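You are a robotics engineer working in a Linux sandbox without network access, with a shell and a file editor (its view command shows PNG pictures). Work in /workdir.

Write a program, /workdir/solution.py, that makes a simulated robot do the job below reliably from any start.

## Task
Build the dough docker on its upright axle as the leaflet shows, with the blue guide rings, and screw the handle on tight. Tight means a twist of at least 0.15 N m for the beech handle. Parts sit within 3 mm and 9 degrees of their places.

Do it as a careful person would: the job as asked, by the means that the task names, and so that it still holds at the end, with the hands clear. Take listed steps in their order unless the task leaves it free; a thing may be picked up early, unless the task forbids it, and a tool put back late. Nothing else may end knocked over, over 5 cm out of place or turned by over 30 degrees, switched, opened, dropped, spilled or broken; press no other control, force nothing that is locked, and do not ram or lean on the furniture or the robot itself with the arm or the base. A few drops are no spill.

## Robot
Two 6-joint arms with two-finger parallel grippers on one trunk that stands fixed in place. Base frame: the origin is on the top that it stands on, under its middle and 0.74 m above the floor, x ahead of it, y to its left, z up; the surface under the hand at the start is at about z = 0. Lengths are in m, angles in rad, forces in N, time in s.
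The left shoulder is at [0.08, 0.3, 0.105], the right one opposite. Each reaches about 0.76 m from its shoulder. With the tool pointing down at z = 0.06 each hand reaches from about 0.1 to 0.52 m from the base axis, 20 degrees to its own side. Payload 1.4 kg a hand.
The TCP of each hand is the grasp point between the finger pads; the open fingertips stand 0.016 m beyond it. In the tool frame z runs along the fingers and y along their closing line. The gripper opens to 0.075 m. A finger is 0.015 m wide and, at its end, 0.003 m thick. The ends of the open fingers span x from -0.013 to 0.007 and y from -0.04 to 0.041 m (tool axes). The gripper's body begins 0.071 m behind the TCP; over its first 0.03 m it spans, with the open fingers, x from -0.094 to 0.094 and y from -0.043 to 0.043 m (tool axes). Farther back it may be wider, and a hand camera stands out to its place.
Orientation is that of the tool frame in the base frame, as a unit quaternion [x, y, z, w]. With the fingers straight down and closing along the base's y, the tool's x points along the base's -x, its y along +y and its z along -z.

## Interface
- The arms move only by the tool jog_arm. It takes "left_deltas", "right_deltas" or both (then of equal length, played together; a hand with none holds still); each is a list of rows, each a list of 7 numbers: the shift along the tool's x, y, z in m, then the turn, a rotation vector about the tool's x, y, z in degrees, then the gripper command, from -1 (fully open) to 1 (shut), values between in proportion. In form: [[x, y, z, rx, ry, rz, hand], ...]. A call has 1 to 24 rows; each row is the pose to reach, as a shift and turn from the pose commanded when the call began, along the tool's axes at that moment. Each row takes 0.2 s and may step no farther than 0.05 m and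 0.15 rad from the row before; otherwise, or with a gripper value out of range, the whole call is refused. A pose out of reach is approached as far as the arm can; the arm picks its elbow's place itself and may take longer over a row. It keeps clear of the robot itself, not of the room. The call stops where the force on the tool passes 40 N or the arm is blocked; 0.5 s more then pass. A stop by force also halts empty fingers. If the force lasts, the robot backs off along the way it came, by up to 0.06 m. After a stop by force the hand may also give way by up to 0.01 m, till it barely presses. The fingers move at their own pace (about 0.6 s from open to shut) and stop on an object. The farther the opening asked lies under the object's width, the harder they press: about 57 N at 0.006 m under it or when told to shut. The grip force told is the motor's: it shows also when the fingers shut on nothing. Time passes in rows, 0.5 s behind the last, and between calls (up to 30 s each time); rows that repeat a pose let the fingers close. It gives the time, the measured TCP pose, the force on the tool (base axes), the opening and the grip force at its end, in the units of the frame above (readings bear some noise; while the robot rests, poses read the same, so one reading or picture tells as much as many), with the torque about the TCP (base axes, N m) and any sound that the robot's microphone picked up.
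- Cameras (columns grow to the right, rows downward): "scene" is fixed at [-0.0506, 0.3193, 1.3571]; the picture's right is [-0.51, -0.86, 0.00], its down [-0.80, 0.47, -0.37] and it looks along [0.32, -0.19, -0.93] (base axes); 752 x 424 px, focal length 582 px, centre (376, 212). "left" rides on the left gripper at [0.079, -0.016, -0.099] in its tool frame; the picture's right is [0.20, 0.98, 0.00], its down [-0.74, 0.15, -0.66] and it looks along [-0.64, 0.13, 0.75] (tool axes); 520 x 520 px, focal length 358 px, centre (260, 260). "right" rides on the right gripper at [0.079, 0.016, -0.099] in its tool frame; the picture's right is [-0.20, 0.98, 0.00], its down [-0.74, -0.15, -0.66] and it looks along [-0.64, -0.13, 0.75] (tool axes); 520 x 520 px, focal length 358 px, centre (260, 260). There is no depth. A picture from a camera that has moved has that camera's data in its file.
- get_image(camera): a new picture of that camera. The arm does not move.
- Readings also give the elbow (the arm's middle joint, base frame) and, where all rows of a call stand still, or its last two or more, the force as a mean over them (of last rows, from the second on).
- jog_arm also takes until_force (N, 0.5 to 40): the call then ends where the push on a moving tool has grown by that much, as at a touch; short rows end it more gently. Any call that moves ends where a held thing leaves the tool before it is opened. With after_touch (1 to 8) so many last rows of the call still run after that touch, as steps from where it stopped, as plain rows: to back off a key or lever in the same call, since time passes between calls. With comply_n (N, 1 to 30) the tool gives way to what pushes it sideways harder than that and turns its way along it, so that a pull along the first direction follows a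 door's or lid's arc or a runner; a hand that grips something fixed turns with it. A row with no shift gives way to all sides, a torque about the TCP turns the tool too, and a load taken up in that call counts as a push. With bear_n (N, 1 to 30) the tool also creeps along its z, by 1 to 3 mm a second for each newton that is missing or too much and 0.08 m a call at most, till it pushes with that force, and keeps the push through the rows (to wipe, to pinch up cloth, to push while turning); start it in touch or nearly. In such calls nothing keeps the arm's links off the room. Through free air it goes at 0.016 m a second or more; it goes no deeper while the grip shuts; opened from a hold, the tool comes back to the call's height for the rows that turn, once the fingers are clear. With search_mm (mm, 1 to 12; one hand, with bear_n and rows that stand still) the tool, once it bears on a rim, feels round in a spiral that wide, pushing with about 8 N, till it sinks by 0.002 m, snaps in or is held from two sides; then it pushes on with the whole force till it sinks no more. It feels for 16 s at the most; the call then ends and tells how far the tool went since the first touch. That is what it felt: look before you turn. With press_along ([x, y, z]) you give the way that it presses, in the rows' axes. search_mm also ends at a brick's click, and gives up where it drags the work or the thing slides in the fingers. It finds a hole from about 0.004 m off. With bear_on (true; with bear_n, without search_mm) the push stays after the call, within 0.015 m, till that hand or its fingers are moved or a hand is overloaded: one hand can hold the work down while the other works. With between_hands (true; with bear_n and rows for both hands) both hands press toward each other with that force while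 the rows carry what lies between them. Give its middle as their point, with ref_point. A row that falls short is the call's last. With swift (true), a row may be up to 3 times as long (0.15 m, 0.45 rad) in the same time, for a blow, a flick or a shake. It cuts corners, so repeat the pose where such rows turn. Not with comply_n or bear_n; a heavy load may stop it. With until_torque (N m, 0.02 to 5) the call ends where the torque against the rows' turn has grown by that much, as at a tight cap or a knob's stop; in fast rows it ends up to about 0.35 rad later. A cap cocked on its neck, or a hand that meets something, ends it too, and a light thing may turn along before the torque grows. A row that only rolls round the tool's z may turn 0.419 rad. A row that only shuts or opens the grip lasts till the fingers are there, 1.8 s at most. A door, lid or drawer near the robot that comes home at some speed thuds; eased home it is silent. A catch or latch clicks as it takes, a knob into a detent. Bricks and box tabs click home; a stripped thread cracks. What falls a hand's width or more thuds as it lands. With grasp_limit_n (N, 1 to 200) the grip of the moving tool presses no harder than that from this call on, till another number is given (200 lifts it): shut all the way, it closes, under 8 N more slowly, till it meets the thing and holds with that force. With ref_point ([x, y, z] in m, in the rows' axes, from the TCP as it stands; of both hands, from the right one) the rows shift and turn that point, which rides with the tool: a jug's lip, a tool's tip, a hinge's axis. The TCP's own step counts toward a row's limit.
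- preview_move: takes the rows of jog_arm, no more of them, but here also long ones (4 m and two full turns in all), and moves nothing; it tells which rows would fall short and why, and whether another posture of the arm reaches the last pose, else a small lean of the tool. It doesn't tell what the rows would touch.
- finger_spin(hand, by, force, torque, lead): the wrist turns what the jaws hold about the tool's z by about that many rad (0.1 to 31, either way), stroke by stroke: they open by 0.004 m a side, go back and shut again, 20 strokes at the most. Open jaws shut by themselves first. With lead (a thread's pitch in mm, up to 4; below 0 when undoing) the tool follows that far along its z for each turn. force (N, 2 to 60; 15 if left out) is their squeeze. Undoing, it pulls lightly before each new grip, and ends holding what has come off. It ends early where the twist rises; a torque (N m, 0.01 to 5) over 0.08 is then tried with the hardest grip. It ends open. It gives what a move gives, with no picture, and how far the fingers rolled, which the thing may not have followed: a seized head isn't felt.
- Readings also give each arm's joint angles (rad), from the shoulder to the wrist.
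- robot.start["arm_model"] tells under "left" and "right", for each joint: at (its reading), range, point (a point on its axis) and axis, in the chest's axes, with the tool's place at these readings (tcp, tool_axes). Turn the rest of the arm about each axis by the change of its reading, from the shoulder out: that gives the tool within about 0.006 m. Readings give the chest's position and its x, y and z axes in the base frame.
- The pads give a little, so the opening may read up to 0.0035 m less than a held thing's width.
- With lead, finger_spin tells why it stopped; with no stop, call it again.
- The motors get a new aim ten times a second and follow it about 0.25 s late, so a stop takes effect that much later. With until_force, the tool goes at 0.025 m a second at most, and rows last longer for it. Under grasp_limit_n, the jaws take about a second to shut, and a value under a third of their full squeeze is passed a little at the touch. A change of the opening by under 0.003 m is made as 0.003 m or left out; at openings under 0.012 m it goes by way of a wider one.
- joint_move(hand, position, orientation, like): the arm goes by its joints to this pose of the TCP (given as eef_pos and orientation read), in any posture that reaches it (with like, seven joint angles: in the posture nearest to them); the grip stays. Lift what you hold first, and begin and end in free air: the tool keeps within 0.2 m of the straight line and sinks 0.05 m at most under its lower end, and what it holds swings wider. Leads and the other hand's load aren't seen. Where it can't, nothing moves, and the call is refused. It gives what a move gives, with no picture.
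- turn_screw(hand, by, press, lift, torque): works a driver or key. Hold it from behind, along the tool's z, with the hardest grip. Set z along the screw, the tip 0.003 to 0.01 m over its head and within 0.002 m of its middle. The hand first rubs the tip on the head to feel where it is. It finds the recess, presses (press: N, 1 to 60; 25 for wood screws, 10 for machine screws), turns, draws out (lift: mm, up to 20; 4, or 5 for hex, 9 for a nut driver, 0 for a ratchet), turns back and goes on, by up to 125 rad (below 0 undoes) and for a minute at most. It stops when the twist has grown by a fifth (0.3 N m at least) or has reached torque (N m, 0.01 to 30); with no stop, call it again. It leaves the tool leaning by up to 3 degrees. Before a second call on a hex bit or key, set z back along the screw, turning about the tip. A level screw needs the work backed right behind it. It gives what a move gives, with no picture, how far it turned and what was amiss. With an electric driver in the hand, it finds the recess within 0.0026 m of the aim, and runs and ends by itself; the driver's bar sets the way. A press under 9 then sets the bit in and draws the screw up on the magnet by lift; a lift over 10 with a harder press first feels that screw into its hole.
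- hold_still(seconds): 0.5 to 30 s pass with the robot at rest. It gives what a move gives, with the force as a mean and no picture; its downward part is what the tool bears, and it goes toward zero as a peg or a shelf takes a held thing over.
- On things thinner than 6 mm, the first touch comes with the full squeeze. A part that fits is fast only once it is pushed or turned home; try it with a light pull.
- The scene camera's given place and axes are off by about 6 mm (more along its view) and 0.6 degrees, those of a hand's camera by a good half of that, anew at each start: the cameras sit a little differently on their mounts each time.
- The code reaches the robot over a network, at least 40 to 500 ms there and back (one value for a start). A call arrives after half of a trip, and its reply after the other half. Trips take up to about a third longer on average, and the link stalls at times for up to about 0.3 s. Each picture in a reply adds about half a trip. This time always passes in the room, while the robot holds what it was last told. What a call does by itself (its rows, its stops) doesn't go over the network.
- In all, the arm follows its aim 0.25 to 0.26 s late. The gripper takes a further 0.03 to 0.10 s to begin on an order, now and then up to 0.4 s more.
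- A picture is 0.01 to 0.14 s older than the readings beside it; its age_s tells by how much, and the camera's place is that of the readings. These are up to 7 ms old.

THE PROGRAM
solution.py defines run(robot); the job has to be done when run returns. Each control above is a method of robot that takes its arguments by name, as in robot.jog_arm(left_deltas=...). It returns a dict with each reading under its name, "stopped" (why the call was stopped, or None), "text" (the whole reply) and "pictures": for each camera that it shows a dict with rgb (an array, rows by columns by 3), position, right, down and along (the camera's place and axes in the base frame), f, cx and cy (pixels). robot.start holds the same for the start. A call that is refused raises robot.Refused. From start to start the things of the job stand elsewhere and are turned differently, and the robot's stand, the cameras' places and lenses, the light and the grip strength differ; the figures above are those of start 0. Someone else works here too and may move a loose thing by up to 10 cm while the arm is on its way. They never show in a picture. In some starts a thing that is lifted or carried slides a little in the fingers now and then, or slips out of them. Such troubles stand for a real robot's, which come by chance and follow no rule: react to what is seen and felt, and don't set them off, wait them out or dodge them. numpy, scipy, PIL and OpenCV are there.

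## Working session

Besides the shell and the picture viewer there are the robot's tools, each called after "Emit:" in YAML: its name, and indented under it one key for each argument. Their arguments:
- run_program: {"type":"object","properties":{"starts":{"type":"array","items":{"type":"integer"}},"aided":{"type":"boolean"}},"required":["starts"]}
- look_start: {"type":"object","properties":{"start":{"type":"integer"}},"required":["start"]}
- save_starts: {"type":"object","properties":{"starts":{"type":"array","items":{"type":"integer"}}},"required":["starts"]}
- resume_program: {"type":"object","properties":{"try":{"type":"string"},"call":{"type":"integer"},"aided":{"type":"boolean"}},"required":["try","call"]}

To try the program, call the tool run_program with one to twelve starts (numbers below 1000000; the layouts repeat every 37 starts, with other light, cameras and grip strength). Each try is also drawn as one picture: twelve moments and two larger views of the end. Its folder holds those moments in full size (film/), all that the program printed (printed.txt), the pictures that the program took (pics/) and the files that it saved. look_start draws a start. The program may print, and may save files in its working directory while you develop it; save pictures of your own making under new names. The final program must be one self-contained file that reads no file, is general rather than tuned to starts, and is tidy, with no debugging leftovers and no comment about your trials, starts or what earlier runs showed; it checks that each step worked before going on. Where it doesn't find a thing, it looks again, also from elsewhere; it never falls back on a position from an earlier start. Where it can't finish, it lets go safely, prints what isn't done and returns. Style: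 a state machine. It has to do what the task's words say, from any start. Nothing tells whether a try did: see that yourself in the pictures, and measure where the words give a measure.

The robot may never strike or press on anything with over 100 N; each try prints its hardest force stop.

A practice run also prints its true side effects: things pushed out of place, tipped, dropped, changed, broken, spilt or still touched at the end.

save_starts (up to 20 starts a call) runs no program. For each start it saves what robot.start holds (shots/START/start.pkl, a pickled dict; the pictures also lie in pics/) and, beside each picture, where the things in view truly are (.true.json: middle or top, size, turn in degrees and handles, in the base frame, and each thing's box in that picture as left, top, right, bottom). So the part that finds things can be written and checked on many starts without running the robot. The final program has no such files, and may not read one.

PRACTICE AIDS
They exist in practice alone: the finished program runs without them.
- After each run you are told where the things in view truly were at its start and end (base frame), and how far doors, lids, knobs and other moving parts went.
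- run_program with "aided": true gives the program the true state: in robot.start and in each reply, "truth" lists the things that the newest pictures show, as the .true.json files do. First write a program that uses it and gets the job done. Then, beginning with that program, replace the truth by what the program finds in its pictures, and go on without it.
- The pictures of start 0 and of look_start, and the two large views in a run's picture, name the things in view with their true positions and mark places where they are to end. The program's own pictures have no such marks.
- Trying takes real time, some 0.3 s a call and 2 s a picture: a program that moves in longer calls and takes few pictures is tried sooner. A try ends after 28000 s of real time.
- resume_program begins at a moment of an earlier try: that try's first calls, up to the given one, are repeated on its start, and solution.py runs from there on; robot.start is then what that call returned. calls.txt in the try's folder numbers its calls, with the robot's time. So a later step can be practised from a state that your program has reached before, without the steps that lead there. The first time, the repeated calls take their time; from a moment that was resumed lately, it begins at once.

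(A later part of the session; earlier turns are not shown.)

Emit:
run_program:
  starts: [113,114,116,118,121,126,130,132,135,143,146,147]
  aided: true

```text
start 113: the program ran to its end; ended at 1034 s after 665 calls; force stops 0; side effects: none; picture: runs/019_start113/film.png
truly, at the start (base frame, m): blue guide ring middle [0.319, 0.497, 0.006], turned 4.0 degrees; white studded wheel middle [0.346, 0.406, 0.007], turned 114.0 degrees; white studded wheel middle [0.148, 0.376, 0.007], turned -167.0 degrees; black spacer middle [0.231, 0.294, 0.006], turned 173.0 degrees; white studded wheel middle [0.334, 0.295, 0.007], turned 37.0 degrees; black spacer middle [0.169, 0.244, 0.006], turned 106.0 degrees; white studded wheel middle [0.215, 0.481, 0.007], turned 6.0 degrees; blue guide ring middle [0.111, 0.127, 0.006], turned 124.0 degrees; brass collar middle [0.246, 0.2, 0.005], turned -6.0 degrees; beech handle middle [0.484, 0.277, 0.015], turned 8.0 degrees; spice caddy leaflet middle [0.534, -0.3, 0.133], turned -90.0 degrees; round wooden spice caddy middle [0.275, -0.28, 0.017], turned -90.0 degrees; red guide ring middle [0.335, 0.67, 0.006], turned 90.0 degrees; green fennel pot middle [0.355, -0.11, 0.021], turned 0.0 degrees; beige coriander pot middle [0.27, -0.11, 0.021], turned 0.0 degrees; docker axle middle [0.255, 0.38, 0.108], turned -90.0 degrees
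truly, at the end (base frame, m): blue guide ring middle [0.255, 0.38, 0.082], turned -6.0 degrees; white studded wheel middle [0.255, 0.38, 0.144], turned 27.0 degrees; white studded wheel middle [0.255, 0.38, 0.169], turned -172.0 degrees; white studded wheel middle [0.255, 0.38, 0.095], turned 50.0 degrees; white studded wheel middle [0.255, 0.38, 0.12], turned -27.0 degrees; blue guide ring middle [0.255, 0.38, 0.182], turned -107.0 degrees; brass collar middle [0.254, 0.38, 0.192], turned 67.0 degrees; beech handle middle [0.255, 0.38, 0.236], turned -143.0 degrees; docker axle middle [0.255, 0.38, 0.108], turned -94.0 degrees; round wooden spice caddy middle [0.275, -0.28, 0.017], turned -90.0 degrees; red guide ring middle [0.335, 0.67, 0.006], turned 90.0 degrees
The handle took 4.1 turns and a twist of 0.77 N m.
The docker is built and its handle is tight.

start 114: the program ran to its end; ended at 956 s after 576 calls; force stops 0; side effects: none; picture: runs/019_start114/film.png
truly, at the start (base frame, m): blue guide ring middle [0.343, -0.086, 0.006], turned 64.0 degrees; white studded wheel middle [0.545, -0.063, 0.007], turned -33.0 degrees; black spacer middle [0.156, -0.119, 0.006], turned 144.0 degrees; white studded wheel middle [0.448, 0.082, 0.007], turned 168.0 degrees; black spacer middle [0.458, -0.005, 0.006], turned -98.0 degrees; white studded wheel middle [0.139, 0.07, 0.007], turned 113.0 degrees; black spacer middle [0.276, -0.183, 0.006], turned 138.0 degrees; white studded wheel middle [0.334, 0.156, 0.007], turned -149.0 degrees; blue guide ring middle [0.191, -0.182, 0.006], turned 89.0 degrees; brass collar middle [0.387, 0.252, 0.005], turned -74.0 degrees; beech handle middle [0.484, 0.181, 0.015], turned -71.0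 degrees; red guide ring middle [0.435, 0.32, 0.006], turned 90.0 degrees; yellow turmeric pot middle [0.425, -0.39, 0.021], turned 0.0 degrees; brown cumin pot middle [0.345, -0.385, 0.021], turned 0.0 degrees; white salt pot middle [0.505, -0.385, 0.021], turned 0.0 degrees; red guide ring middle [0.48, -0.18, 0.006], turned 90.0 degrees
truly, at the end (base frame, m): blue guide ring middle [0.355, 0.03, 0.082], turned 70.0 degrees; white studded wheel middle [0.354, 0.03, 0.12], turned -15.0 degrees; white studded wheel middle [0.354, 0.03, 0.095], turned 77.0 degrees; white studded wheel middle [0.354, 0.03, 0.144], turned -166.0 degrees; blue guide ring middle [0.355, 0.031, 0.182], turned 101.0 degrees; beech handle middle [0.355, 0.03, 0.236], turned 135.0 degrees; red chilli pot middle [0.285, -0.46, 0.021], turned 0.0 degrees; black mustard pot middle [0.265, -0.38, 0.021], turned 0.0 degrees; brown cumin pot middle [0.345, -0.385, 0.021], turned 0.0 degrees; beige coriander pot middle [0.37, -0.46, 0.021], turned 0.0 degrees; yellow turmeric pot middle [0.425, -0.39, 0.021], turned 0.0 degrees; round wooden spice caddy middle [0.375, -0.63, 0.017], turned -90.0 degrees; green fennel pot middle [0.455, -0.46, 0.021], turned 0.0 degrees
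The handle took 4.0 turns and a twist of 0.69 N m.
The docker is built and its handle is tight.

start 116: the program did not end by itself; ended at 703 s after 428 calls; force stops 0; side effects: none; picture: runs/019_start116/film.png
truly, at the start (base frame, m): blue guide ring middle [0.147, 0.027, 0.006], turned 100.0 degrees; white studded wheel middle [0.43, -0.328, 0.007], turned -9.0 degrees; black spacer middle [0.301, 0.098, 0.006], turned -8.0 degrees; white studded wheel middle [0.524, -0.168, 0.007], turned -59.0 degrees; black spacer middle [0.251, 0.063, 0.006], turned 161.0 degrees; white studded wheel middle [0.235, -0.251, 0.007], turned 178.0 degrees; black spacer middle [0.356, 0.04, 0.006], turned -86.0 degrees; white studded wheel middle [0.278, -0.028, 0.007], turned -44.0 degrees; blue guide ring middle [0.587, -0.056, 0.006], turned -135.0 degrees; brass collar middle [0.544, -0.002, 0.005], turned 177.0 degrees; beech handle middle [0.63, -0.012, 0.015], turned 131.0 degrees; dough docker leaflet middle [0.426, 0.256, 0.133], turned -45.0 degrees; red guide ring middle [0.223, 0.18, 0.006], turned 135.0 degrees; docker axle middle [0.371, -0.081, 0.108], turned -45.0 degrees; black mustard pot middle [0.598, -0.435, 0.021], turned 45.0 degrees; red guide ring middle [0.608, -0.141, 0.006], turned 135.0 degrees
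truly, at the end (base frame, m): blue guide ring middle [0.371, -0.082, 0.082], turned 62.0 degrees; white studded wheel middle [0.371, -0.082, 0.12], turned 32.0 degrees; white studded wheel middle [0.371, -0.081, 0.095], turned -36.0 degrees; white studded wheel middle [0.372, -0.082, 0.169], turned -75.0 degrees; white studded wheel middle [0.371, -0.082, 0.144], turned -70.0 degrees; blue guide ring middle [0.371, -0.081, 0.182], turned -119.0 degrees; brass collar middle [0.371, -0.081, 0.192], turned 145.0 degrees; beech handle middle [0.63, -0.012, 0.015], turned 131.0 degrees; dough docker leaflet middle [0.426, 0.256, 0.133], turned -45.0 degrees

start 118: the program ran to its end; ended at 995 s after 541 calls; force stops 0; side effects: none; picture: runs/019_start118/film.png
truly, at the start (base frame, m): blue guide ring middle [0.452, -0.017, 0.006], turned -167.0 degrees; white studded wheel middle [0.424, 0.167, 0.007], turned 147.0 degrees; black spacer middle [0.595, -0.027, 0.006], turned 56.0 degrees; white studded wheel middle [0.186, -0.131, 0.007], turned 85.0 degrees; black spacer middle [0.358, -0.121, 0.006], turned -154.0 degrees; white studded wheel middle [0.193, 0.194, 0.007], turned 164.0 degrees; black spacer middle [0.249, 0.002, 0.006], turned -130.0 degrees; white studded wheel middle [0.35, 0.331, 0.007], turned -41.0 degrees; blue guide ring middle [0.281, -0.08, 0.006], turned -171.0 degrees; beech handle middle [0.482, -0.093, 0.015], turned -9.0 degrees; red guide ring middle [0.435, 0.32, 0.006], turned 90.0 degrees; yellow turmeric pot middle [0.425, -0.39, 0.021], turned 0.0 degrees; brown cumin pot middle [0.345, -0.385, 0.021], turned 0.0 degrees; white salt pot middle [0.505, -0.385, 0.021], turned 0.0 degrees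; red guide ring middle [0.48, -0.18, 0.006], turned 90.0 degrees; black mustard pot middle [0.265, -0.38, 0.021], turned 0.0 degrees
truly, at the end (base frame, m): blue guide ring middle [0.354, 0.03, 0.182], turned -160.0 degrees; white studded wheel middle [0.354, 0.03, 0.144], turned 119.0 degrees; white studded wheel middle [0.354, 0.03, 0.12], turned 110.0 degrees; white studded wheel middle [0.354, 0.03, 0.169], turned 128.0 degrees; white studded wheel middle [0.354, 0.03, 0.095], turned -93.0 degrees; blue guide ring middle [0.355, 0.03, 0.082], turned -156.0 degrees; brass collar middle [0.354, 0.03, 0.192], turned 47.0 degrees; beech handle middle [0.355, 0.03, 0.236], turned -138.0 degrees; red chilli pot middle [0.285, -0.46, 0.021], turned 0.0 degrees; black mustard pot middle [0.265, -0.38, 0.021], turned 0.0 degrees; brown cumin pot middle [0.345, -0.385, 0.021], turned 0.0 degrees; beige coriander pot middle [0.37, -0.46, 0.021], turned 0.0 degrees; round wooden spice caddy middle [0.375, -0.63, 0.017], turned -90.0 degrees; yellow turmeric pot middle [0.425, -0.39, 0.021], turned 0.0 degrees; green fennel pot middle [0.455, -0.46, 0.021], turned 0.0 degrees
The handle took 4.1 turns and a twist of 0.72 N m.
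The docker is built and its handle is tight.

start 121: the program ran to its end; ended at 884 s after 535 calls; force stops 0; side effects: none; picture: runs/019_start121/film.png
truly, at the start (base frame, m): blue guide ring middle [0.489, 0.049, 0.006], turned 176.0 degrees; white studded wheel middle [0.418, 0.196, 0.007], turned 156.0 degrees; black spacer middle [0.334, 0.204, 0.006], turned -32.0 degrees; white studded wheel middle [0.345, -0.166, 0.007], turned 174.0 degrees; black spacer middle [0.477, 0.124, 0.006], turned -20.0 degrees; white studded wheel middle [0.179, 0.139, 0.007], turned -66.0 degrees; black spacer middle [0.455, -0.035, 0.006], turned 79.0 degrees; white studded wheel middle [0.266, 0.131, 0.007], turned -99.0 degrees; blue guide ring middle [0.147, -0.151, 0.006], turned -147.0 degrees; brass collar middle [0.388, 0.092, 0.005], turned -110.0 degrees; beech handle middle [0.193, -0.029, 0.015], turned -130.0 degrees; red guide ring middle [0.435, 0.32, 0.006], turned 90.0 degrees; yellow turmeric pot middle [0.425, -0.39, 0.021], turned 0.0 degrees; brown cumin pot middle [0.345, -0.385, 0.021], turned 0.0 degrees; white salt pot middle [0.505, -0.385, 0.021], turned 0.0 degrees; red guide ring middle [0.48, -0.18, 0.006], turned 90.0 degrees
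truly, at the end (base frame, m): blue guide ring middle [0.355, 0.031, 0.182], turned 159.0 degrees; white studded wheel middle [0.355, 0.031, 0.12], turned 128.0 degrees; white studded wheel middle [0.355, 0.03, 0.095], turned -175.0 degrees; white studded wheel middle [0.355, 0.031, 0.144], turned -110.0 degrees; blue guide ring middle [0.355, 0.03, 0.082], turned -104.0 degrees; beech handle middle [0.355, 0.03, 0.236], turned 133.0 degrees; red chilli pot middle [0.285, -0.46, 0.021], turned 0.0 degrees; black mustard pot middle [0.265, -0.38, 0.021], turned 0.0 degrees; brown cumin pot middle [0.345, -0.385, 0.021], turned 0.0 degrees; beige coriander pot middle [0.37, -0.46, 0.021], turned 0.0 degrees; round wooden spice caddy middle [0.375, -0.63, 0.017], turned -90.0 degrees; yellow turmeric pot middle [0.425, -0.39, 0.021], turned 0.0 degrees; green fennel pot middle [0.455, -0.46, 0.021], turned 0.0 degrees; red guide ring middle [0.435, 0.32, 0.006], turned 90.0 degrees
The handle took 4.0 turns and a twist of 0.63 N m.
The docker is built and its handle is tight.

start 126: the program ran to its end; ended at 1658 s after 831 calls; force stops 0; side effects: none; picture: runs/019_start126/film.png
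truly, at the start (base frame, m): blue guide ring middle [0.413, 0.568, 0.006], turned -108.0 degrees; white studded wheel middle [0.202, 0.333, 0.007], turned 117.0 degrees; black spacer middle [0.366, 0.43, 0.006], turned 20.0 degrees; white studded wheel middle [0.32, 0.27, 0.007], turned -47.0 degrees; black spacer middle [0.388, 0.354, 0.006], turned -98.0 degrees; white studded wheel middle [0.159, 0.433, 0.007], turned -57.0 degrees; black spacer middle [0.535, 0.301, 0.006], turned 114.0 degrees; white studded wheel middle [0.207, 0.659, 0.007], turned -162.0 degrees; blue guide ring middle [0.276, 0.567, 0.006], turned -85.0 degrees; brass collar middle [0.318, 0.367, 0.005], turned 30.0 degrees; beech handle middle [0.265, 0.185, 0.015], turned 174.0 degrees; round wooden spice caddy middle [0.325, -0.23, 0.017], turned -90.0 degrees; spice caddy leaflet middle [0.584, -0.25, 0.133], turned -90.0 degrees; red guide ring middle [0.385, 0.72, 0.006], turned 90.0 degrees; docker axle middle [0.305, 0.43, 0.108], turned -90.0 degrees; green fennel pot middle [0.405, -0.06, 0.021], turned 0.0 degrees
truly, at the end (base frame, m): blue guide ring middle [0.305, 0.431, 0.182], turned -167.0 degrees; white studded wheel middle [0.305, 0.431, 0.144], turned 26.0 degrees; white studded wheel middle [0.305, 0.43, 0.12], turned -68.0 degrees; white studded wheel middle [0.305, 0.431, 0.169], turned -72.0 degrees; white studded wheel middle [0.305, 0.43, 0.095], turned 94.0 degrees; blue guide ring middle [0.305, 0.43, 0.082], turned -171.0 degrees; brass collar middle [0.305, 0.431, 0.192], turned -101.0 degrees; beech handle middle [0.305, 0.43, 0.236], turned -167.0 degrees; docker axle middle [0.305, 0.43, 0.108], turned -94.0 degrees
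calibrate: the right arm fell short
The handle took 8.2 turns and a twist of 0.50 N m.
The docker is built and its handle is tight.

start 130: the program ran to its end; ended at 967 s after 546 calls; force stops 0; side effects: none; picture: runs/019_start130/film.png
truly, at the start (base frame, m): blue guide ring middle [0.579, 0.111, 0.006], turned 32.0 degrees; white studded wheel middle [0.5, -0.164, 0.007], turned -161.0 degrees; black spacer middle [0.156, -0.008, 0.006], turned -117.0 degrees; white studded wheel middle [0.374, -0.082, 0.007], turned 79.0 degrees; black spacer middle [0.331, -0.175, 0.006], turned 80.0 degrees; white studded wheel middle [0.387, 0.033, 0.007], turned -170.0 degrees; black spacer middle [0.282, 0.095, 0.006], turned 167.0 degrees; white studded wheel middle [0.255, 0.255, 0.007], turned 2.0 degrees; blue guide ring middle [0.156, 0.102, 0.006], turned 15.0 degrees; brass collar middle [0.385, 0.239, 0.005], turned -61.0 degrees; beech handle middle [0.288, 0.01, 0.015], turned -39.0 degrees; yellow turmeric pot middle [0.425, -0.29, 0.021], turned 0.0 degrees; brown cumin pot middle [0.345, -0.285, 0.021], turned 0.0 degrees; beige coriander pot middle [0.37, -0.36, 0.021], turned 0.0 degrees; green fennel pot middle [0.455, -0.36, 0.021], turned 0.0 degrees; white salt pot middle [0.505, -0.285, 0.021], turned 0.0 degrees
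truly, at the end (base frame, m): blue guide ring middle [0.355, 0.13, 0.182], turned 22.0 degrees; white studded wheel middle [0.355, 0.13, 0.095], turned 87.0 degrees; white studded wheel middle [0.355, 0.13, 0.144], turned -161.0 degrees; white studded wheel middle [0.354, 0.13, 0.12], turned -56.0 degrees; blue guide ring middle [0.354, 0.13, 0.082], turned 71.0 degrees; beech handle middle [0.355, 0.13, 0.236], turned 146.0 degrees; red chilli pot middle [0.285, -0.36, 0.021], turned 0.0 degrees; black mustard pot middle [0.265, -0.28, 0.021], turned 0.0 degrees; round wooden spice caddy middle [0.375, -0.53, 0.017], turned -90.0 degrees; beige coriander pot middle [0.37, -0.36, 0.021], turned 0.0 degrees; brown cumin pot middle [0.345, -0.285, 0.021], turned 0.0 degrees; green fennel pot middle [0.455, -0.36, 0.021], turned 0.0 degrees; red guide ring middle [0.435, 0.42, 0.006], turned 90.0 degrees; yellow turmeric pot middle [0.425, -0.29, 0.021], turned 0.0 degrees
The handle took 4.0 turns and a twist of 0.63 N m.
The docker is built and its handle is tight.

start 132: the program ran to its end; ended at 988 s after 663 calls; force stops 0; side effects: none; picture: runs/019_start132/film.png
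truly, at the start (base frame, m): blue guide ring middle [0.227, 0.349, 0.006], turned -55.0 degrees; white studded wheel middle [0.416, 0.268, 0.007], turned 41.0 degrees; black spacer middle [0.237, 0.483, 0.006], turned -118.0 degrees; white studded wheel middle [0.586, 0.308, 0.007], turned -19.0 degrees; black spacer middle [0.28, 0.27, 0.006], turned 116.0 degrees; black spacer middle [0.379, 0.187, 0.006], turned 92.0 degrees; white studded wheel middle [0.34, 0.577, 0.007], turned -138.0 degrees; blue guide ring middle [0.347, 0.092, 0.006], turned 62.0 degrees; brass collar middle [0.189, 0.203, 0.005], turned 15.0 degrees; beech handle middle [0.477, 0.459, 0.015], turned -70.0 degrees; round wooden spice caddy middle [0.375, -0.28, 0.017], turned -90.0 degrees; beige coriander pot middle [0.37, -0.11, 0.021], turned 0.0 degrees; green fennel pot middle [0.455, -0.11, 0.021], turned 0.0 degrees; spice caddy leaflet middle [0.634, -0.3, 0.133], turned -90.0 degrees; red chilli pot middle [0.285, -0.11, 0.021], turned 0.0 degrees; red guide ring middle [0.435, 0.67, 0.006], turned 90.0 degrees
truly, at the end (base frame, m): blue guide ring middle [0.355, 0.38, 0.182], turned -108.0 degrees; white studded wheel middle [0.355, 0.38, 0.095], turned 59.0 degrees; white studded wheel middle [0.355, 0.38, 0.144], turned -71.0 degrees; white studded wheel middle [0.354, 0.38, 0.12], turned -178.0 degrees; blue guide ring middle [0.355, 0.38, 0.082], turned 105.0 degrees; beech handle middle [0.355, 0.38, 0.236], turned 162.0 degrees; round wooden spice caddy middle [0.375, -0.28, 0.017], turned -90.0 degrees
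The handle took 4.1 turns and a twist of 0.62 N m.
The docker is built and its handle is tight.

start 135: the program ran to its end; ended at 987 s after 562 calls; force stops 0; side effects: none; picture: runs/019_start135/film.png
truly, at the start (base frame, m): blue guide ring middle [0.305, 0.535, 0.006], turned -115.0 degrees; white studded wheel middle [0.212, 0.351, 0.007], turned -53.0 degrees; black spacer middle [0.193, 0.439, 0.006], turned 164.0 degrees; white studded wheel middle [0.547, 0.313, 0.007], turned -109.0 degrees; black spacer middle [0.431, 0.459, 0.006], turned -117.0 degrees; white studded wheel middle [0.412, 0.582, 0.007], turned -70.0 degrees; black spacer middle [0.439, 0.346, 0.006], turned -165.0 degrees; white studded wheel middle [0.303, 0.708, 0.007], turned 54.0 degrees; blue guide ring middle [0.201, 0.199, 0.006], turned -82.0 degrees; brass collar middle [0.467, 0.502, 0.005], turned -1.0 degrees; beech handle middle [0.391, 0.19, 0.015], turned 29.0 degrees; round wooden spice caddy middle [0.375, -0.23, 0.017], turned -90.0 degrees; spice caddy leaflet middle [0.634, -0.25, 0.133], turned -90.0 degrees; beige coriander pot middle [0.37, -0.06, 0.021], turned 0.0 degrees; docker axle middle [0.355, 0.43, 0.108], turned -90.0 degrees; green fennel pot middle [0.455, -0.06, 0.021], turned 0.0 degrees
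truly, at the end (base frame, m): blue guide ring middle [0.354, 0.43, 0.082], turned -143.0 degrees; white studded wheel middle [0.355, 0.43, 0.169], turned -92.0 degrees; white studded wheel middle [0.355, 0.43, 0.12], turned -95.0 degrees; white studded wheel middle [0.355, 0.43, 0.144], turned -100.0 degrees; white studded wheel middle [0.354, 0.43, 0.095], turned 12.0 degrees; blue guide ring middle [0.355, 0.43, 0.182], turned -80.0 degrees; brass collar middle [0.354, 0.43, 0.192], turned 24.0 degrees; beech handle middle [0.355, 0.43, 0.236], turned -159.0 degrees; docker axle middle [0.355, 0.43, 0.108], turned -94.0 degrees
pick: the left arm has no free way
The handle took 4.0 turns and a twist of 0.62 N m.
The docker is built and its handle is tight.

start 143: the program ran to its end; ended at 1013 s after 620 calls; force stops 0; side effects: none; picture: runs/019_start143/film.png
truly, at the start (base frame, m): blue guide ring middle [0.201, 0.116, 0.006], turned 141.0 degrees; white studded wheel middle [0.076, -0.098, 0.007], turned -13.0 degrees; black spacer middle [0.473, 0.082, 0.006], turned 121.0 degrees; white studded wheel middle [0.355, -0.192, 0.007], turned 170.0 degrees; black spacer middle [0.226, -0.232, 0.006], turned -7.0 degrees; white studded wheel middle [0.367, 0.061, 0.007], turned 129.0 degrees; black spacer middle [0.249, 0.241, 0.006], turned -159.0 degrees; white studded wheel middle [0.058, 0.117, 0.007], turned -142.0 degrees; blue guide ring middle [0.397, -0.103, 0.006], turned -91.0 degrees; brass collar middle [0.244, 0.026, 0.005], turned -28.0 degrees; beech handle middle [0.559, 0.041, 0.015], turned -177.0 degrees; dough docker leaflet middle [0.342, 0.342, 0.133], turned -45.0 degrees; black mustard pot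 middle [0.527, -0.364, 0.021], turned 45.0 degrees; red guide ring middle [0.152, 0.251, 0.006], turned 135.0 degrees; brown cumin pot middle [0.587, -0.311, 0.021], turned 45.0 degrees; red chilli pot middle [0.598, -0.407, 0.021], turned 45.0 degrees
truly, at the end (base frame, m): blue guide ring middle [0.301, -0.011, 0.082], turned 159.0 degrees; white studded wheel middle [0.301, -0.011, 0.12], turned 32.0 degrees; black spacer middle [0.301, -0.011, 0.157], turned 58.0 degrees; white studded wheel middle [0.301, -0.011, 0.095], turned 172.0 degrees; black spacer middle [0.301, -0.011, 0.107], turned 12.0 degrees; white studded wheel middle [0.3, -0.011, 0.169], turned 109.0 degrees; black spacer middle [0.301, -0.011, 0.132], turned -168.0 degrees; white studded wheel middle [0.301, -0.011, 0.144], turned -158.0 degrees; blue guide ring middle [0.3, -0.011, 0.182], turned -101.0 degrees; brass collar middle [0.3, -0.011, 0.192], turned -35.0 degrees; beech handle middle [0.301, -0.011, 0.236], turned -74.0 degrees; dough docker leaflet middle [0.342, 0.342, 0.133], turned -45.0 degrees; red guide ring middle [0.152, 0.251, 0.006], turned 135.0 degrees
pick: the left arm was stopped in row 4 (left hand): the held thing left the tool; the commanded pose is now the measured one
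The blue ring slipped out of the hand.
The handle took 4.0 turns and a twist of 0.68 N m.
The docker is built and its handle is tight.

start 146: the program did not end by itself; ended at 530 s after 322 calls; force stops 0; side effects: none; picture: runs/019_start146/film.png
truly, at the start (base frame, m): blue guide ring middle [0.396, 0.283, 0.006], turned -6.0 degrees; white studded wheel middle [0.294, 0.356, 0.007], turned -82.0 degrees; black spacer middle [0.389, 0.543, 0.006], turned -75.0 degrees; white studded wheel middle [0.223, 0.274, 0.007], turned 179.0 degrees; black spacer middle [0.287, 0.256, 0.006], turned -130.0 degrees; white studded wheel middle [0.294, 0.577, 0.007], turned 90.0 degrees; white studded wheel middle [0.438, 0.62, 0.007], turned -152.0 degrees; blue guide ring middle [0.483, 0.398, 0.006], turned -11.0 degrees; brass collar middle [0.314, 0.187, 0.005], turned -50.0 degrees; beech handle middle [0.271, 0.427, 0.015], turned -121.0 degrees; round wooden spice caddy middle [0.375, -0.23, 0.017], turned -90.0 degrees; spice caddy leaflet middle [0.634, -0.25, 0.133], turned -90.0 degrees; docker axle middle [0.355, 0.43, 0.108], turned -90.0 degrees; beige coriander pot middle [0.37, -0.06, 0.021], turned 0.0 degrees; green fennel pot middle [0.455, -0.06, 0.021], turned 0.0 degrees; red guide ring middle [0.435, 0.72, 0.006], turned 90.0 degrees
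truly, at the end (base frame, m): blue guide ring middle [0.396, 0.283, 0.006], turned -6.0 degrees; white studded wheel middle [0.294, 0.356, 0.007], turned -82.0 degrees; white studded wheel middle [0.355, 0.43, 0.145], turned -60.0 degrees; white studded wheel middle [0.354, 0.43, 0.12], turned 65.0 degrees; white studded wheel middle [0.354, 0.43, 0.095], turned -163.0 degrees; blue guide ring middle [0.354, 0.43, 0.083], turned 13.0 degrees; brass collar middle [0.314, 0.187, 0.005], turned -50.0 degrees; beech handle middle [0.271, 0.427, 0.015], turned -121.0 degrees; black mustard pot middle [0.265, 0.02, 0.021], turned 0.0 degrees; red chilli pot middle [0.285, -0.06, 0.021], turned 0.0 degrees; brown cumin pot middle [0.345, 0.015, 0.021], turned 0.0 degrees; beige coriander pot middle [0.37, -0.06, 0.021], turned 0.0 degrees; yellow turmeric pot middle [0.425, 0.01, 0.021], turned 0.0 degrees; green fennel pot middle [0.455, -0.06, 0.021], turned 0.0 degrees; white salt pot middle [0.505, 0.015, 0.021], turned 0.0 degrees; red guide ring middle [0.48, 0.22, 0.006], turned 90.0 degrees

start 147: the program ran to its end; ended at 822 s after 562 calls; force stops 0; side effects: none; picture: runs/019_start147/film.png
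truly, at the start (base frame, m): blue guide ring middle [0.443, 0.485, 0.006], turned 1.0 degrees; white studded wheel middle [0.271, 0.578, 0.007], turned -87.0 degrees; black spacer middle [0.173, 0.562, 0.006], turned 51.0 degrees; white studded wheel middle [0.393, 0.291, 0.007], turned 57.0 degrees; black spacer middle [0.515, 0.385, 0.006], turned 71.0 degrees; white studded wheel middle [0.447, 0.569, 0.007], turned -134.0 degrees; black spacer middle [0.294, 0.256, 0.006], turned 122.0 degrees; white studded wheel middle [0.182, 0.692, 0.007], turned -60.0 degrees; blue guide ring middle [0.346, 0.131, 0.006], turned -93.0 degrees; brass collar middle [0.368, 0.226, 0.005], turned 84.0 degrees; beech handle middle [0.253, 0.418, 0.015], turned 47.0 degrees; round wooden spice caddy middle [0.375, -0.23, 0.017], turned -90.0 degrees; docker axle middle [0.355, 0.43, 0.108], turned -90.0 degrees; red guide ring middle [0.48, 0.22, 0.006], turned 90.0 degrees; spice caddy leaflet middle [0.634, -0.25, 0.133], turned -90.0 degrees; red chilli pot middle [0.285, -0.06, 0.021], turned 0.0 degrees
truly, at the end (base frame, m): blue guide ring middle [0.354, 0.43, 0.182], turned 49.0 degrees; white studded wheel middle [0.355, 0.43, 0.095], turned -118.0 degrees; white studded wheel middle [0.355, 0.431, 0.12], turned 76.0 degrees; white studded wheel middle [0.354, 0.43, 0.144], turned -114.0 degrees; blue guide ring middle [0.355, 0.43, 0.082], turned -44.0 degrees; beech handle middle [0.355, 0.43, 0.236], turned -147.0 degrees; round wooden spice caddy middle [0.375, -0.23, 0.017], turned -90.0 degrees
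The handle took 4.0 turns and a twist of 0.64 N m.
The docker is built and its handle is tight.
```

```bash
ps aux --sort=-%mem | head -5; free -m; cat /tmp/shuffle.txt | tail -50; cd /workdir; ls runs | tail -15; wc -l dev/src/*.py solution.py
```

```text
USER       PID %CPU %MEM    VSZ   RSS TTY      STAT START   TIME COMMAND
root         1  0.4  0.3  65788 13796 ?        S<Ll 16:41   1:36 /process_api --firecracker-init --addr 0.0.0.0:2024 --max-ws-buffer-size 32768 --block-local-connections --log-vsock-port 5002 --control-vsock-port 5001 --listen-vsock-port 2024 --tcp-readiness-only --auth-required
agent    30052  0.0  0.1   7112  4236 ?        R    23:03   0:00 ps aux --sort=-%mem
agent    30048  0.0  0.0   6500  3708 ?        S    23:03   0:00 bash /dev/fd/3
               total        used        free      shared  buff/cache   available
Mem:            3984         350        3613          13         248        3634
Swap:              0           0           0
23 1123 5s 289 0.15 l llllllllllll l~whe left 45 71.2933 60   
24 1124 5s 289 0.15 l llllllllllll l~spa left 45 63.8002 60   
25 1125 6s 285 0.12 lr llllllrrrrl left 65 17.5432 120   
26 1126 7s 300 0.09 lr llllllllllrl r~han left 70 17.5239 120   
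27 1127 5s 278 0.10 lr llllllllrll left 70 17.5327 120   
28 1128 5s 270 0.14 l lllllllllll left 70 30.0212 120   
29 1129 7s 279 0.04 lr lllllllllll left 70 8.5823 120   
30 1130 7s 276 0.06 lr llllllllllr right 65 108.2138 120   
31 1131 6s 283 0.13 lr llllllllrrl r~han left 70 7.4499 120   
32 1132 8s 153 0.05 lr lllllllllllll  ['the left arm cannot reach'] ['spacer']
33 1133 6s 286 0.06 lr lllllllrrrr right 70 97.9637 120   
34 1134 5s 282 0.10 lr llllrrrrrrr right 70 108.2062 120   
35 1135 7s 294 0.16 l llllllllllll l~spa left 45 63.7352 60   
36 1136 5s 279 0.08 l lllllllllll left 45 63.7911 60   
0 1200 5s 279 0.11 lr llllllrrrll left 65 17.5336 120   
1 1201 7s 294 0.05 lr llllllllllllr right 70 108.1859 120  ['the left arm cannot reach'] 
2 1202 7s 294 0.06 l llllllllllll l~whe left 50 52.2811 60   
3 1203 6s 278 0.11 lr lllllllllll left 70 17.5644 120   
4 1204 6s 284 0.06 lr lllllllllll left 65 17.5336 120   
5 1205 5s 281 0.06 lr rrrrrrrrrrr right 70 95.1648 120   
6 1206 7s 288 0.02 lr llllllllrrr right 65 97.9180 120   
7 1207 6s 294 0.08 lr llllllrrrllr l~col right 65 108.2062 120   
8 1208 5s 277 0.07 lr llllrrrrrrr right 70 97.9610 120   
9 1209 5s 255 0.15 lr llllllllrl left 65 17.5635 120   
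10 1210 6s 281 0.19 lr lllllllllll left 65 17.5133 120   
11 1211 6s 281 0.06 lr lllllllrrrl left 70 17.5336 120   
12 1212 6s 281 0.08 lr llllllllllr right 70 108.2052 120   
13 1213 8s 296 0.15 lr llllrrrrrrrl r~whe r~han left 70 8.5747 120   
14 1214 5s 279 0.07 lr llllllllllr right 70 108.2052 120   
15 1215 5s 293 0.09 l llllllllllll l~spa left 45 62.9607 60   
16 1216 5s 280 0.09 lr lllllllllll left 70 17.5230 120   
17 1217 5s 289 0.06 l llllllllllll l~han left 70 30.0694 120   
18 1218 8s 280 0.05 lr lllllllrrrl left 65 17.5538 120   
20 1220 7s 282 0.06 lr lllllllllrr right 65 108.2042 120   
21 1221 5s 285 0.07 l llllllllllll l~whe left 65 75.1597 120   
22 1222 6s 256 0.09 lr lllrrrrrrr right 70 97.9663 120   
23 1223 5s 278 0.10 l lllllllllll left 45 76.2933 60   
24 1224 5s 269 0.15 l lllllllllll left 70 83.8002 120   
25 1225 8s 280 0.07 lr llllllrrrrr right 70 108.1956 120   
26 1226 141s 278 0.06 lr llllllllllr right 70 108.2149 120   
27 1227 5s 275 0.11 lr lllllllrrll left 70 17.5327 120   
28 1228 4s 271 0.17 l lllllllllll left 70 30.0212 120   
29 1229 5s 278 0.06 lr lllllllllll left 70 8.5823 120   
30 1230 5s 279 0.06 lr llllllllllr right 65 108.2138 120   
31 1231 5s 260 0.20 lr lllrrrrrrr right 70 108.8025 120   
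32 1232 7s 299 0.07 lr lllrrrrrrlll l~han left 70 7.8137 120   
33 1233 5s 280 0.09 lr lllllllrrrr right 70 97.9637 120   
34 1234 6s 278 0.08 lr llllllrrrrr right 70 108.2062 120   
35 1235 7s 324 0.06 l llllllllllllll l~spa l~whe l~han left 70 83.7352 120   
36 1236 4s 271 0.13 l lllllllllll left 70 83.7911 120   
017_start0
018_start0
018_start1
019_start113
019_start114
019_start116
019_start118
019_start121
019_start126
019_start130
019_start132
019_start135
019_start143
019_start146
019_start147
   102 dev/src/1_base.py
   314 dev/src/2_vision.py
   283 dev/src/3_arm.py
   393 dev/src/4_world.py
   196 dev/src/5_plan.py
   491 dev/src/6_job.py
  1814 solution.py
  3593 total
```

```bash
cd /workdir/runs; ls -la 019_start116 019_start146; tail -15 019_start116/out.txt | cut -c1-220; echo ----; tail -15 019_start146/out.txt | cut -c1-220; echo; tail -5 019_start116/printed.txt; tail -5 019_start146/printed.txt; tail -4 019_start116/calls.txt | cut -c1-250; tail -4 019_start146/calls.txt | cut -c1-250
```

```text
019_start116:
total 1440
drwxr-xr-x  4 agent agent    4096 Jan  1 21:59 .
drwxr-xr-x 44 agent agent    4096 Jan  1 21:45 ..
-rw-r--r--  1 agent agent    8619 Jan  1  1970 calls.txt
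drwxr-xr-x  2 agent agent    4096 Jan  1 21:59 film
-rw-r--r--  1 agent agent 1335418 Jan  1  1970 film.png
drwxr-xr-x  2 agent agent   12288 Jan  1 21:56 pics
-rw-r--r--  1 agent agent       0 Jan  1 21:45 printed.txt
-rw-r--r--  1 agent agent   95950 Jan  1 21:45 solution.py

019_start146:
total 1452
drwxr-xr-x  4 agent agent    4096 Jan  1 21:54 .
drwxr-xr-x 44 agent agent    4096 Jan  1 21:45 ..
-rw-r--r--  1 agent agent    6442 Jan  1  1970 calls.txt
drwxr-xr-x  2 agent agent    4096 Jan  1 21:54 film
-rw-r--r--  1 agent agent 1360571 Jan  1  1970 film.png
drwxr-xr-x  2 agent agent    4096 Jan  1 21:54 pics
-rw-r--r--  1 agent agent       0 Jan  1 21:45 printed.txt
-rw-r--r--  1 agent agent   95950 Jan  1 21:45 solution.py
----

425 693.5 s jog_arm
426 699.1 s jog_arm
427 701.5 s jog_arm
428 702.9 s jog_arm
319 525.9 s jog_arm
320 527.8 s jog_arm
321 528.0 s get_image
322 530.3 s jog_armtail: cannot open '019_start116/out.txt' for reading: No such file or directory
tail: cannot open '019_start146/out.txt' for reading: No such file or directory
```

```bash
cd /workdir/runs; ls 019_start116/pics | wc -l; ls 019_start146/pics | wc -l; for d in 019_start*; do echo $d $(wc -l < $d/calls.txt) $(tail -1 $d/calls.txt) pics $(ls $d/pics | grep -c png) $(du -sm $d | cut -f1)MB; done; tail -70 019_start116/calls.txt | awk '{printf "%s:%s:%s ", $1,$2,$4}'; echo; echo; tail -70 019_start146/calls.txt | awk '{printf "%s:%s:%s ", $1,$2,$4}'
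```

```text
220
166
019_start113 665 665 1034.2 s jog_arm pics 93 112MB
019_start114 576 576 956.0 s jog_arm pics 93 110MB
019_start116 428 428 702.9 s jog_arm pics 110 40MB
019_start118 541 541 994.4 s jog_arm pics 92 113MB
019_start121 535 535 884.1 s jog_arm pics 91 115MB
019_start126 831 831 1658.2 s jog_arm pics 98 116MB
019_start130 546 546 967.2 s jog_arm pics 88 110MB
019_start132 663 663 987.9 s jog_arm pics 93 116MB
019_start135 562 562 987.1 s jog_arm pics 94 114MB
019_start143 620 620 1012.7 s jog_arm pics 110 127MB
019_start146 322 322 530.3 s jog_arm pics 83 39MB
019_start147 562 562 821.9 s jog_arm pics 96 113MB
359:544.5:get_image 360:545.6:jog_arm 361:550.4:jog_arm 362:550.7:get_image 363:552.4:jog_arm 364:552.7:get_image 365:554.6:jog_arm 366:554.9:get_image 367:557.1:jog_arm 368:557.5:get_image 369:563.3:jog_arm 370:564.7:jog_arm 371:567.3:jog_arm 372:567.6:get_image 373:568.8:jog_arm 374:570.4:jog_arm 375:576.1:jog_arm 376:579.3:jog_arm 377:579.6:get_image 378:583.5:jog_arm 379:583.7:get_image 380:587.4:jog_arm 381:593.0:jog_arm 382:595.6:jog_arm 383:595.9:get_image 384:602.3:jog_arm 385:605.0:jog_arm 386:608.4:jog_arm 387:608.6:get_image 388:610.5:jog_arm 389:610.8:get_image 390:616.6:jog_arm 391:618.3:jog_arm 392:618.6:get_image 393:619.8:jog_arm 394:625.4:jog_arm 395:627.8:jog_arm 396:628.1:get_image 397:635.2:jog_arm 398:636.2:jog_arm 399:636.5:get_image 400:638.8:jog_arm 401:639.1:get_image 402:641.1:jog_arm 403:642.4:jog_arm 404:647.0:jog_arm 405:647.3:get_image 406:652.8:jog_arm 407:653.1:get_image 408:655.2:jog_arm 409:660.8:jog_arm 410:662.8:jog_arm 411:663.1:get_image 412:664.8:jog_arm 413:670.9:jog_arm 414:672.6:jog_arm 415:675.3:jog_arm 416:675.5:get_image 417:678.9:jog_arm 418:679.2:get_image 419:681.7:jog_arm 420:682.0:get_image 421:684.2:jog_arm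 422:689.8:jog_arm 423:692.0:jog_arm 424:692.3:get_image 425:693.5:jog_arm 426:699.1:jog_arm 427:701.5:jog_arm 428:702.9:jog_arm 

253:379.0:jog_arm 254:380.5:jog_arm 255:380.6:get_image 256:382.2:jog_arm 257:383.6:jog_arm 258:388.7:jog_arm 259:388.9:get_image 260:394.0:jog_arm 261:394.1:get_image 262:396.3:jog_arm 263:401.2:jog_arm 264:401.4:get_image 265:403.5:jog_arm 266:408.4:jog_arm 267:408.5:get_image 268:410.6:jog_arm 269:416.1:jog_arm 270:416.3:get_image 271:418.3:jog_arm 272:420.3:jog_arm 273:425.6:jog_arm 274:425.8:get_image 275:427.9:jog_arm 276:429.6:jog_arm 277:433.1:jog_arm 278:433.3:get_image 279:435.4:jog_arm 280:438.5:jog_arm 281:438.7:get_image 282:445.1:jog_arm 283:445.2:get_image 284:447.1:jog_arm 285:448.4:jog_arm 286:449.9:jog_arm 287:455.2:jog_arm 288:455.3:get_image 289:457.6:jog_arm 290:460.7:jog_arm 291:460.9:get_image 292:463.1:jog_arm 293:464.9:jog_arm 294:465.0:get_image 295:467.3:jog_arm 296:470.0:jog_arm 297:470.2:get_image 298:472.4:jog_arm 299:474.1:jog_arm 300:474.2:get_image 301:480.9:jog_arm 302:483.3:jog_arm 303:484.6:jog_arm 304:488.7:jog_arm 305:488.9:get_image 306:493.9:jog_arm 307:494.1:get_image 308:496.4:jog_arm 309:500.8:jog_arm 310:500.9:get_image 311:503.3:jog_arm 312:507.0:jog_arm 313:507.1:get_image 314:509.4:jog_arm 315:513.1:jog_arm 316:513.3:get_image 317:518.7:jog_arm 318:520.0:jog_arm 319:525.9:jog_arm 320:527.8:jog_arm 321:528.0:get_image 322:530.3:jog_arm 
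```

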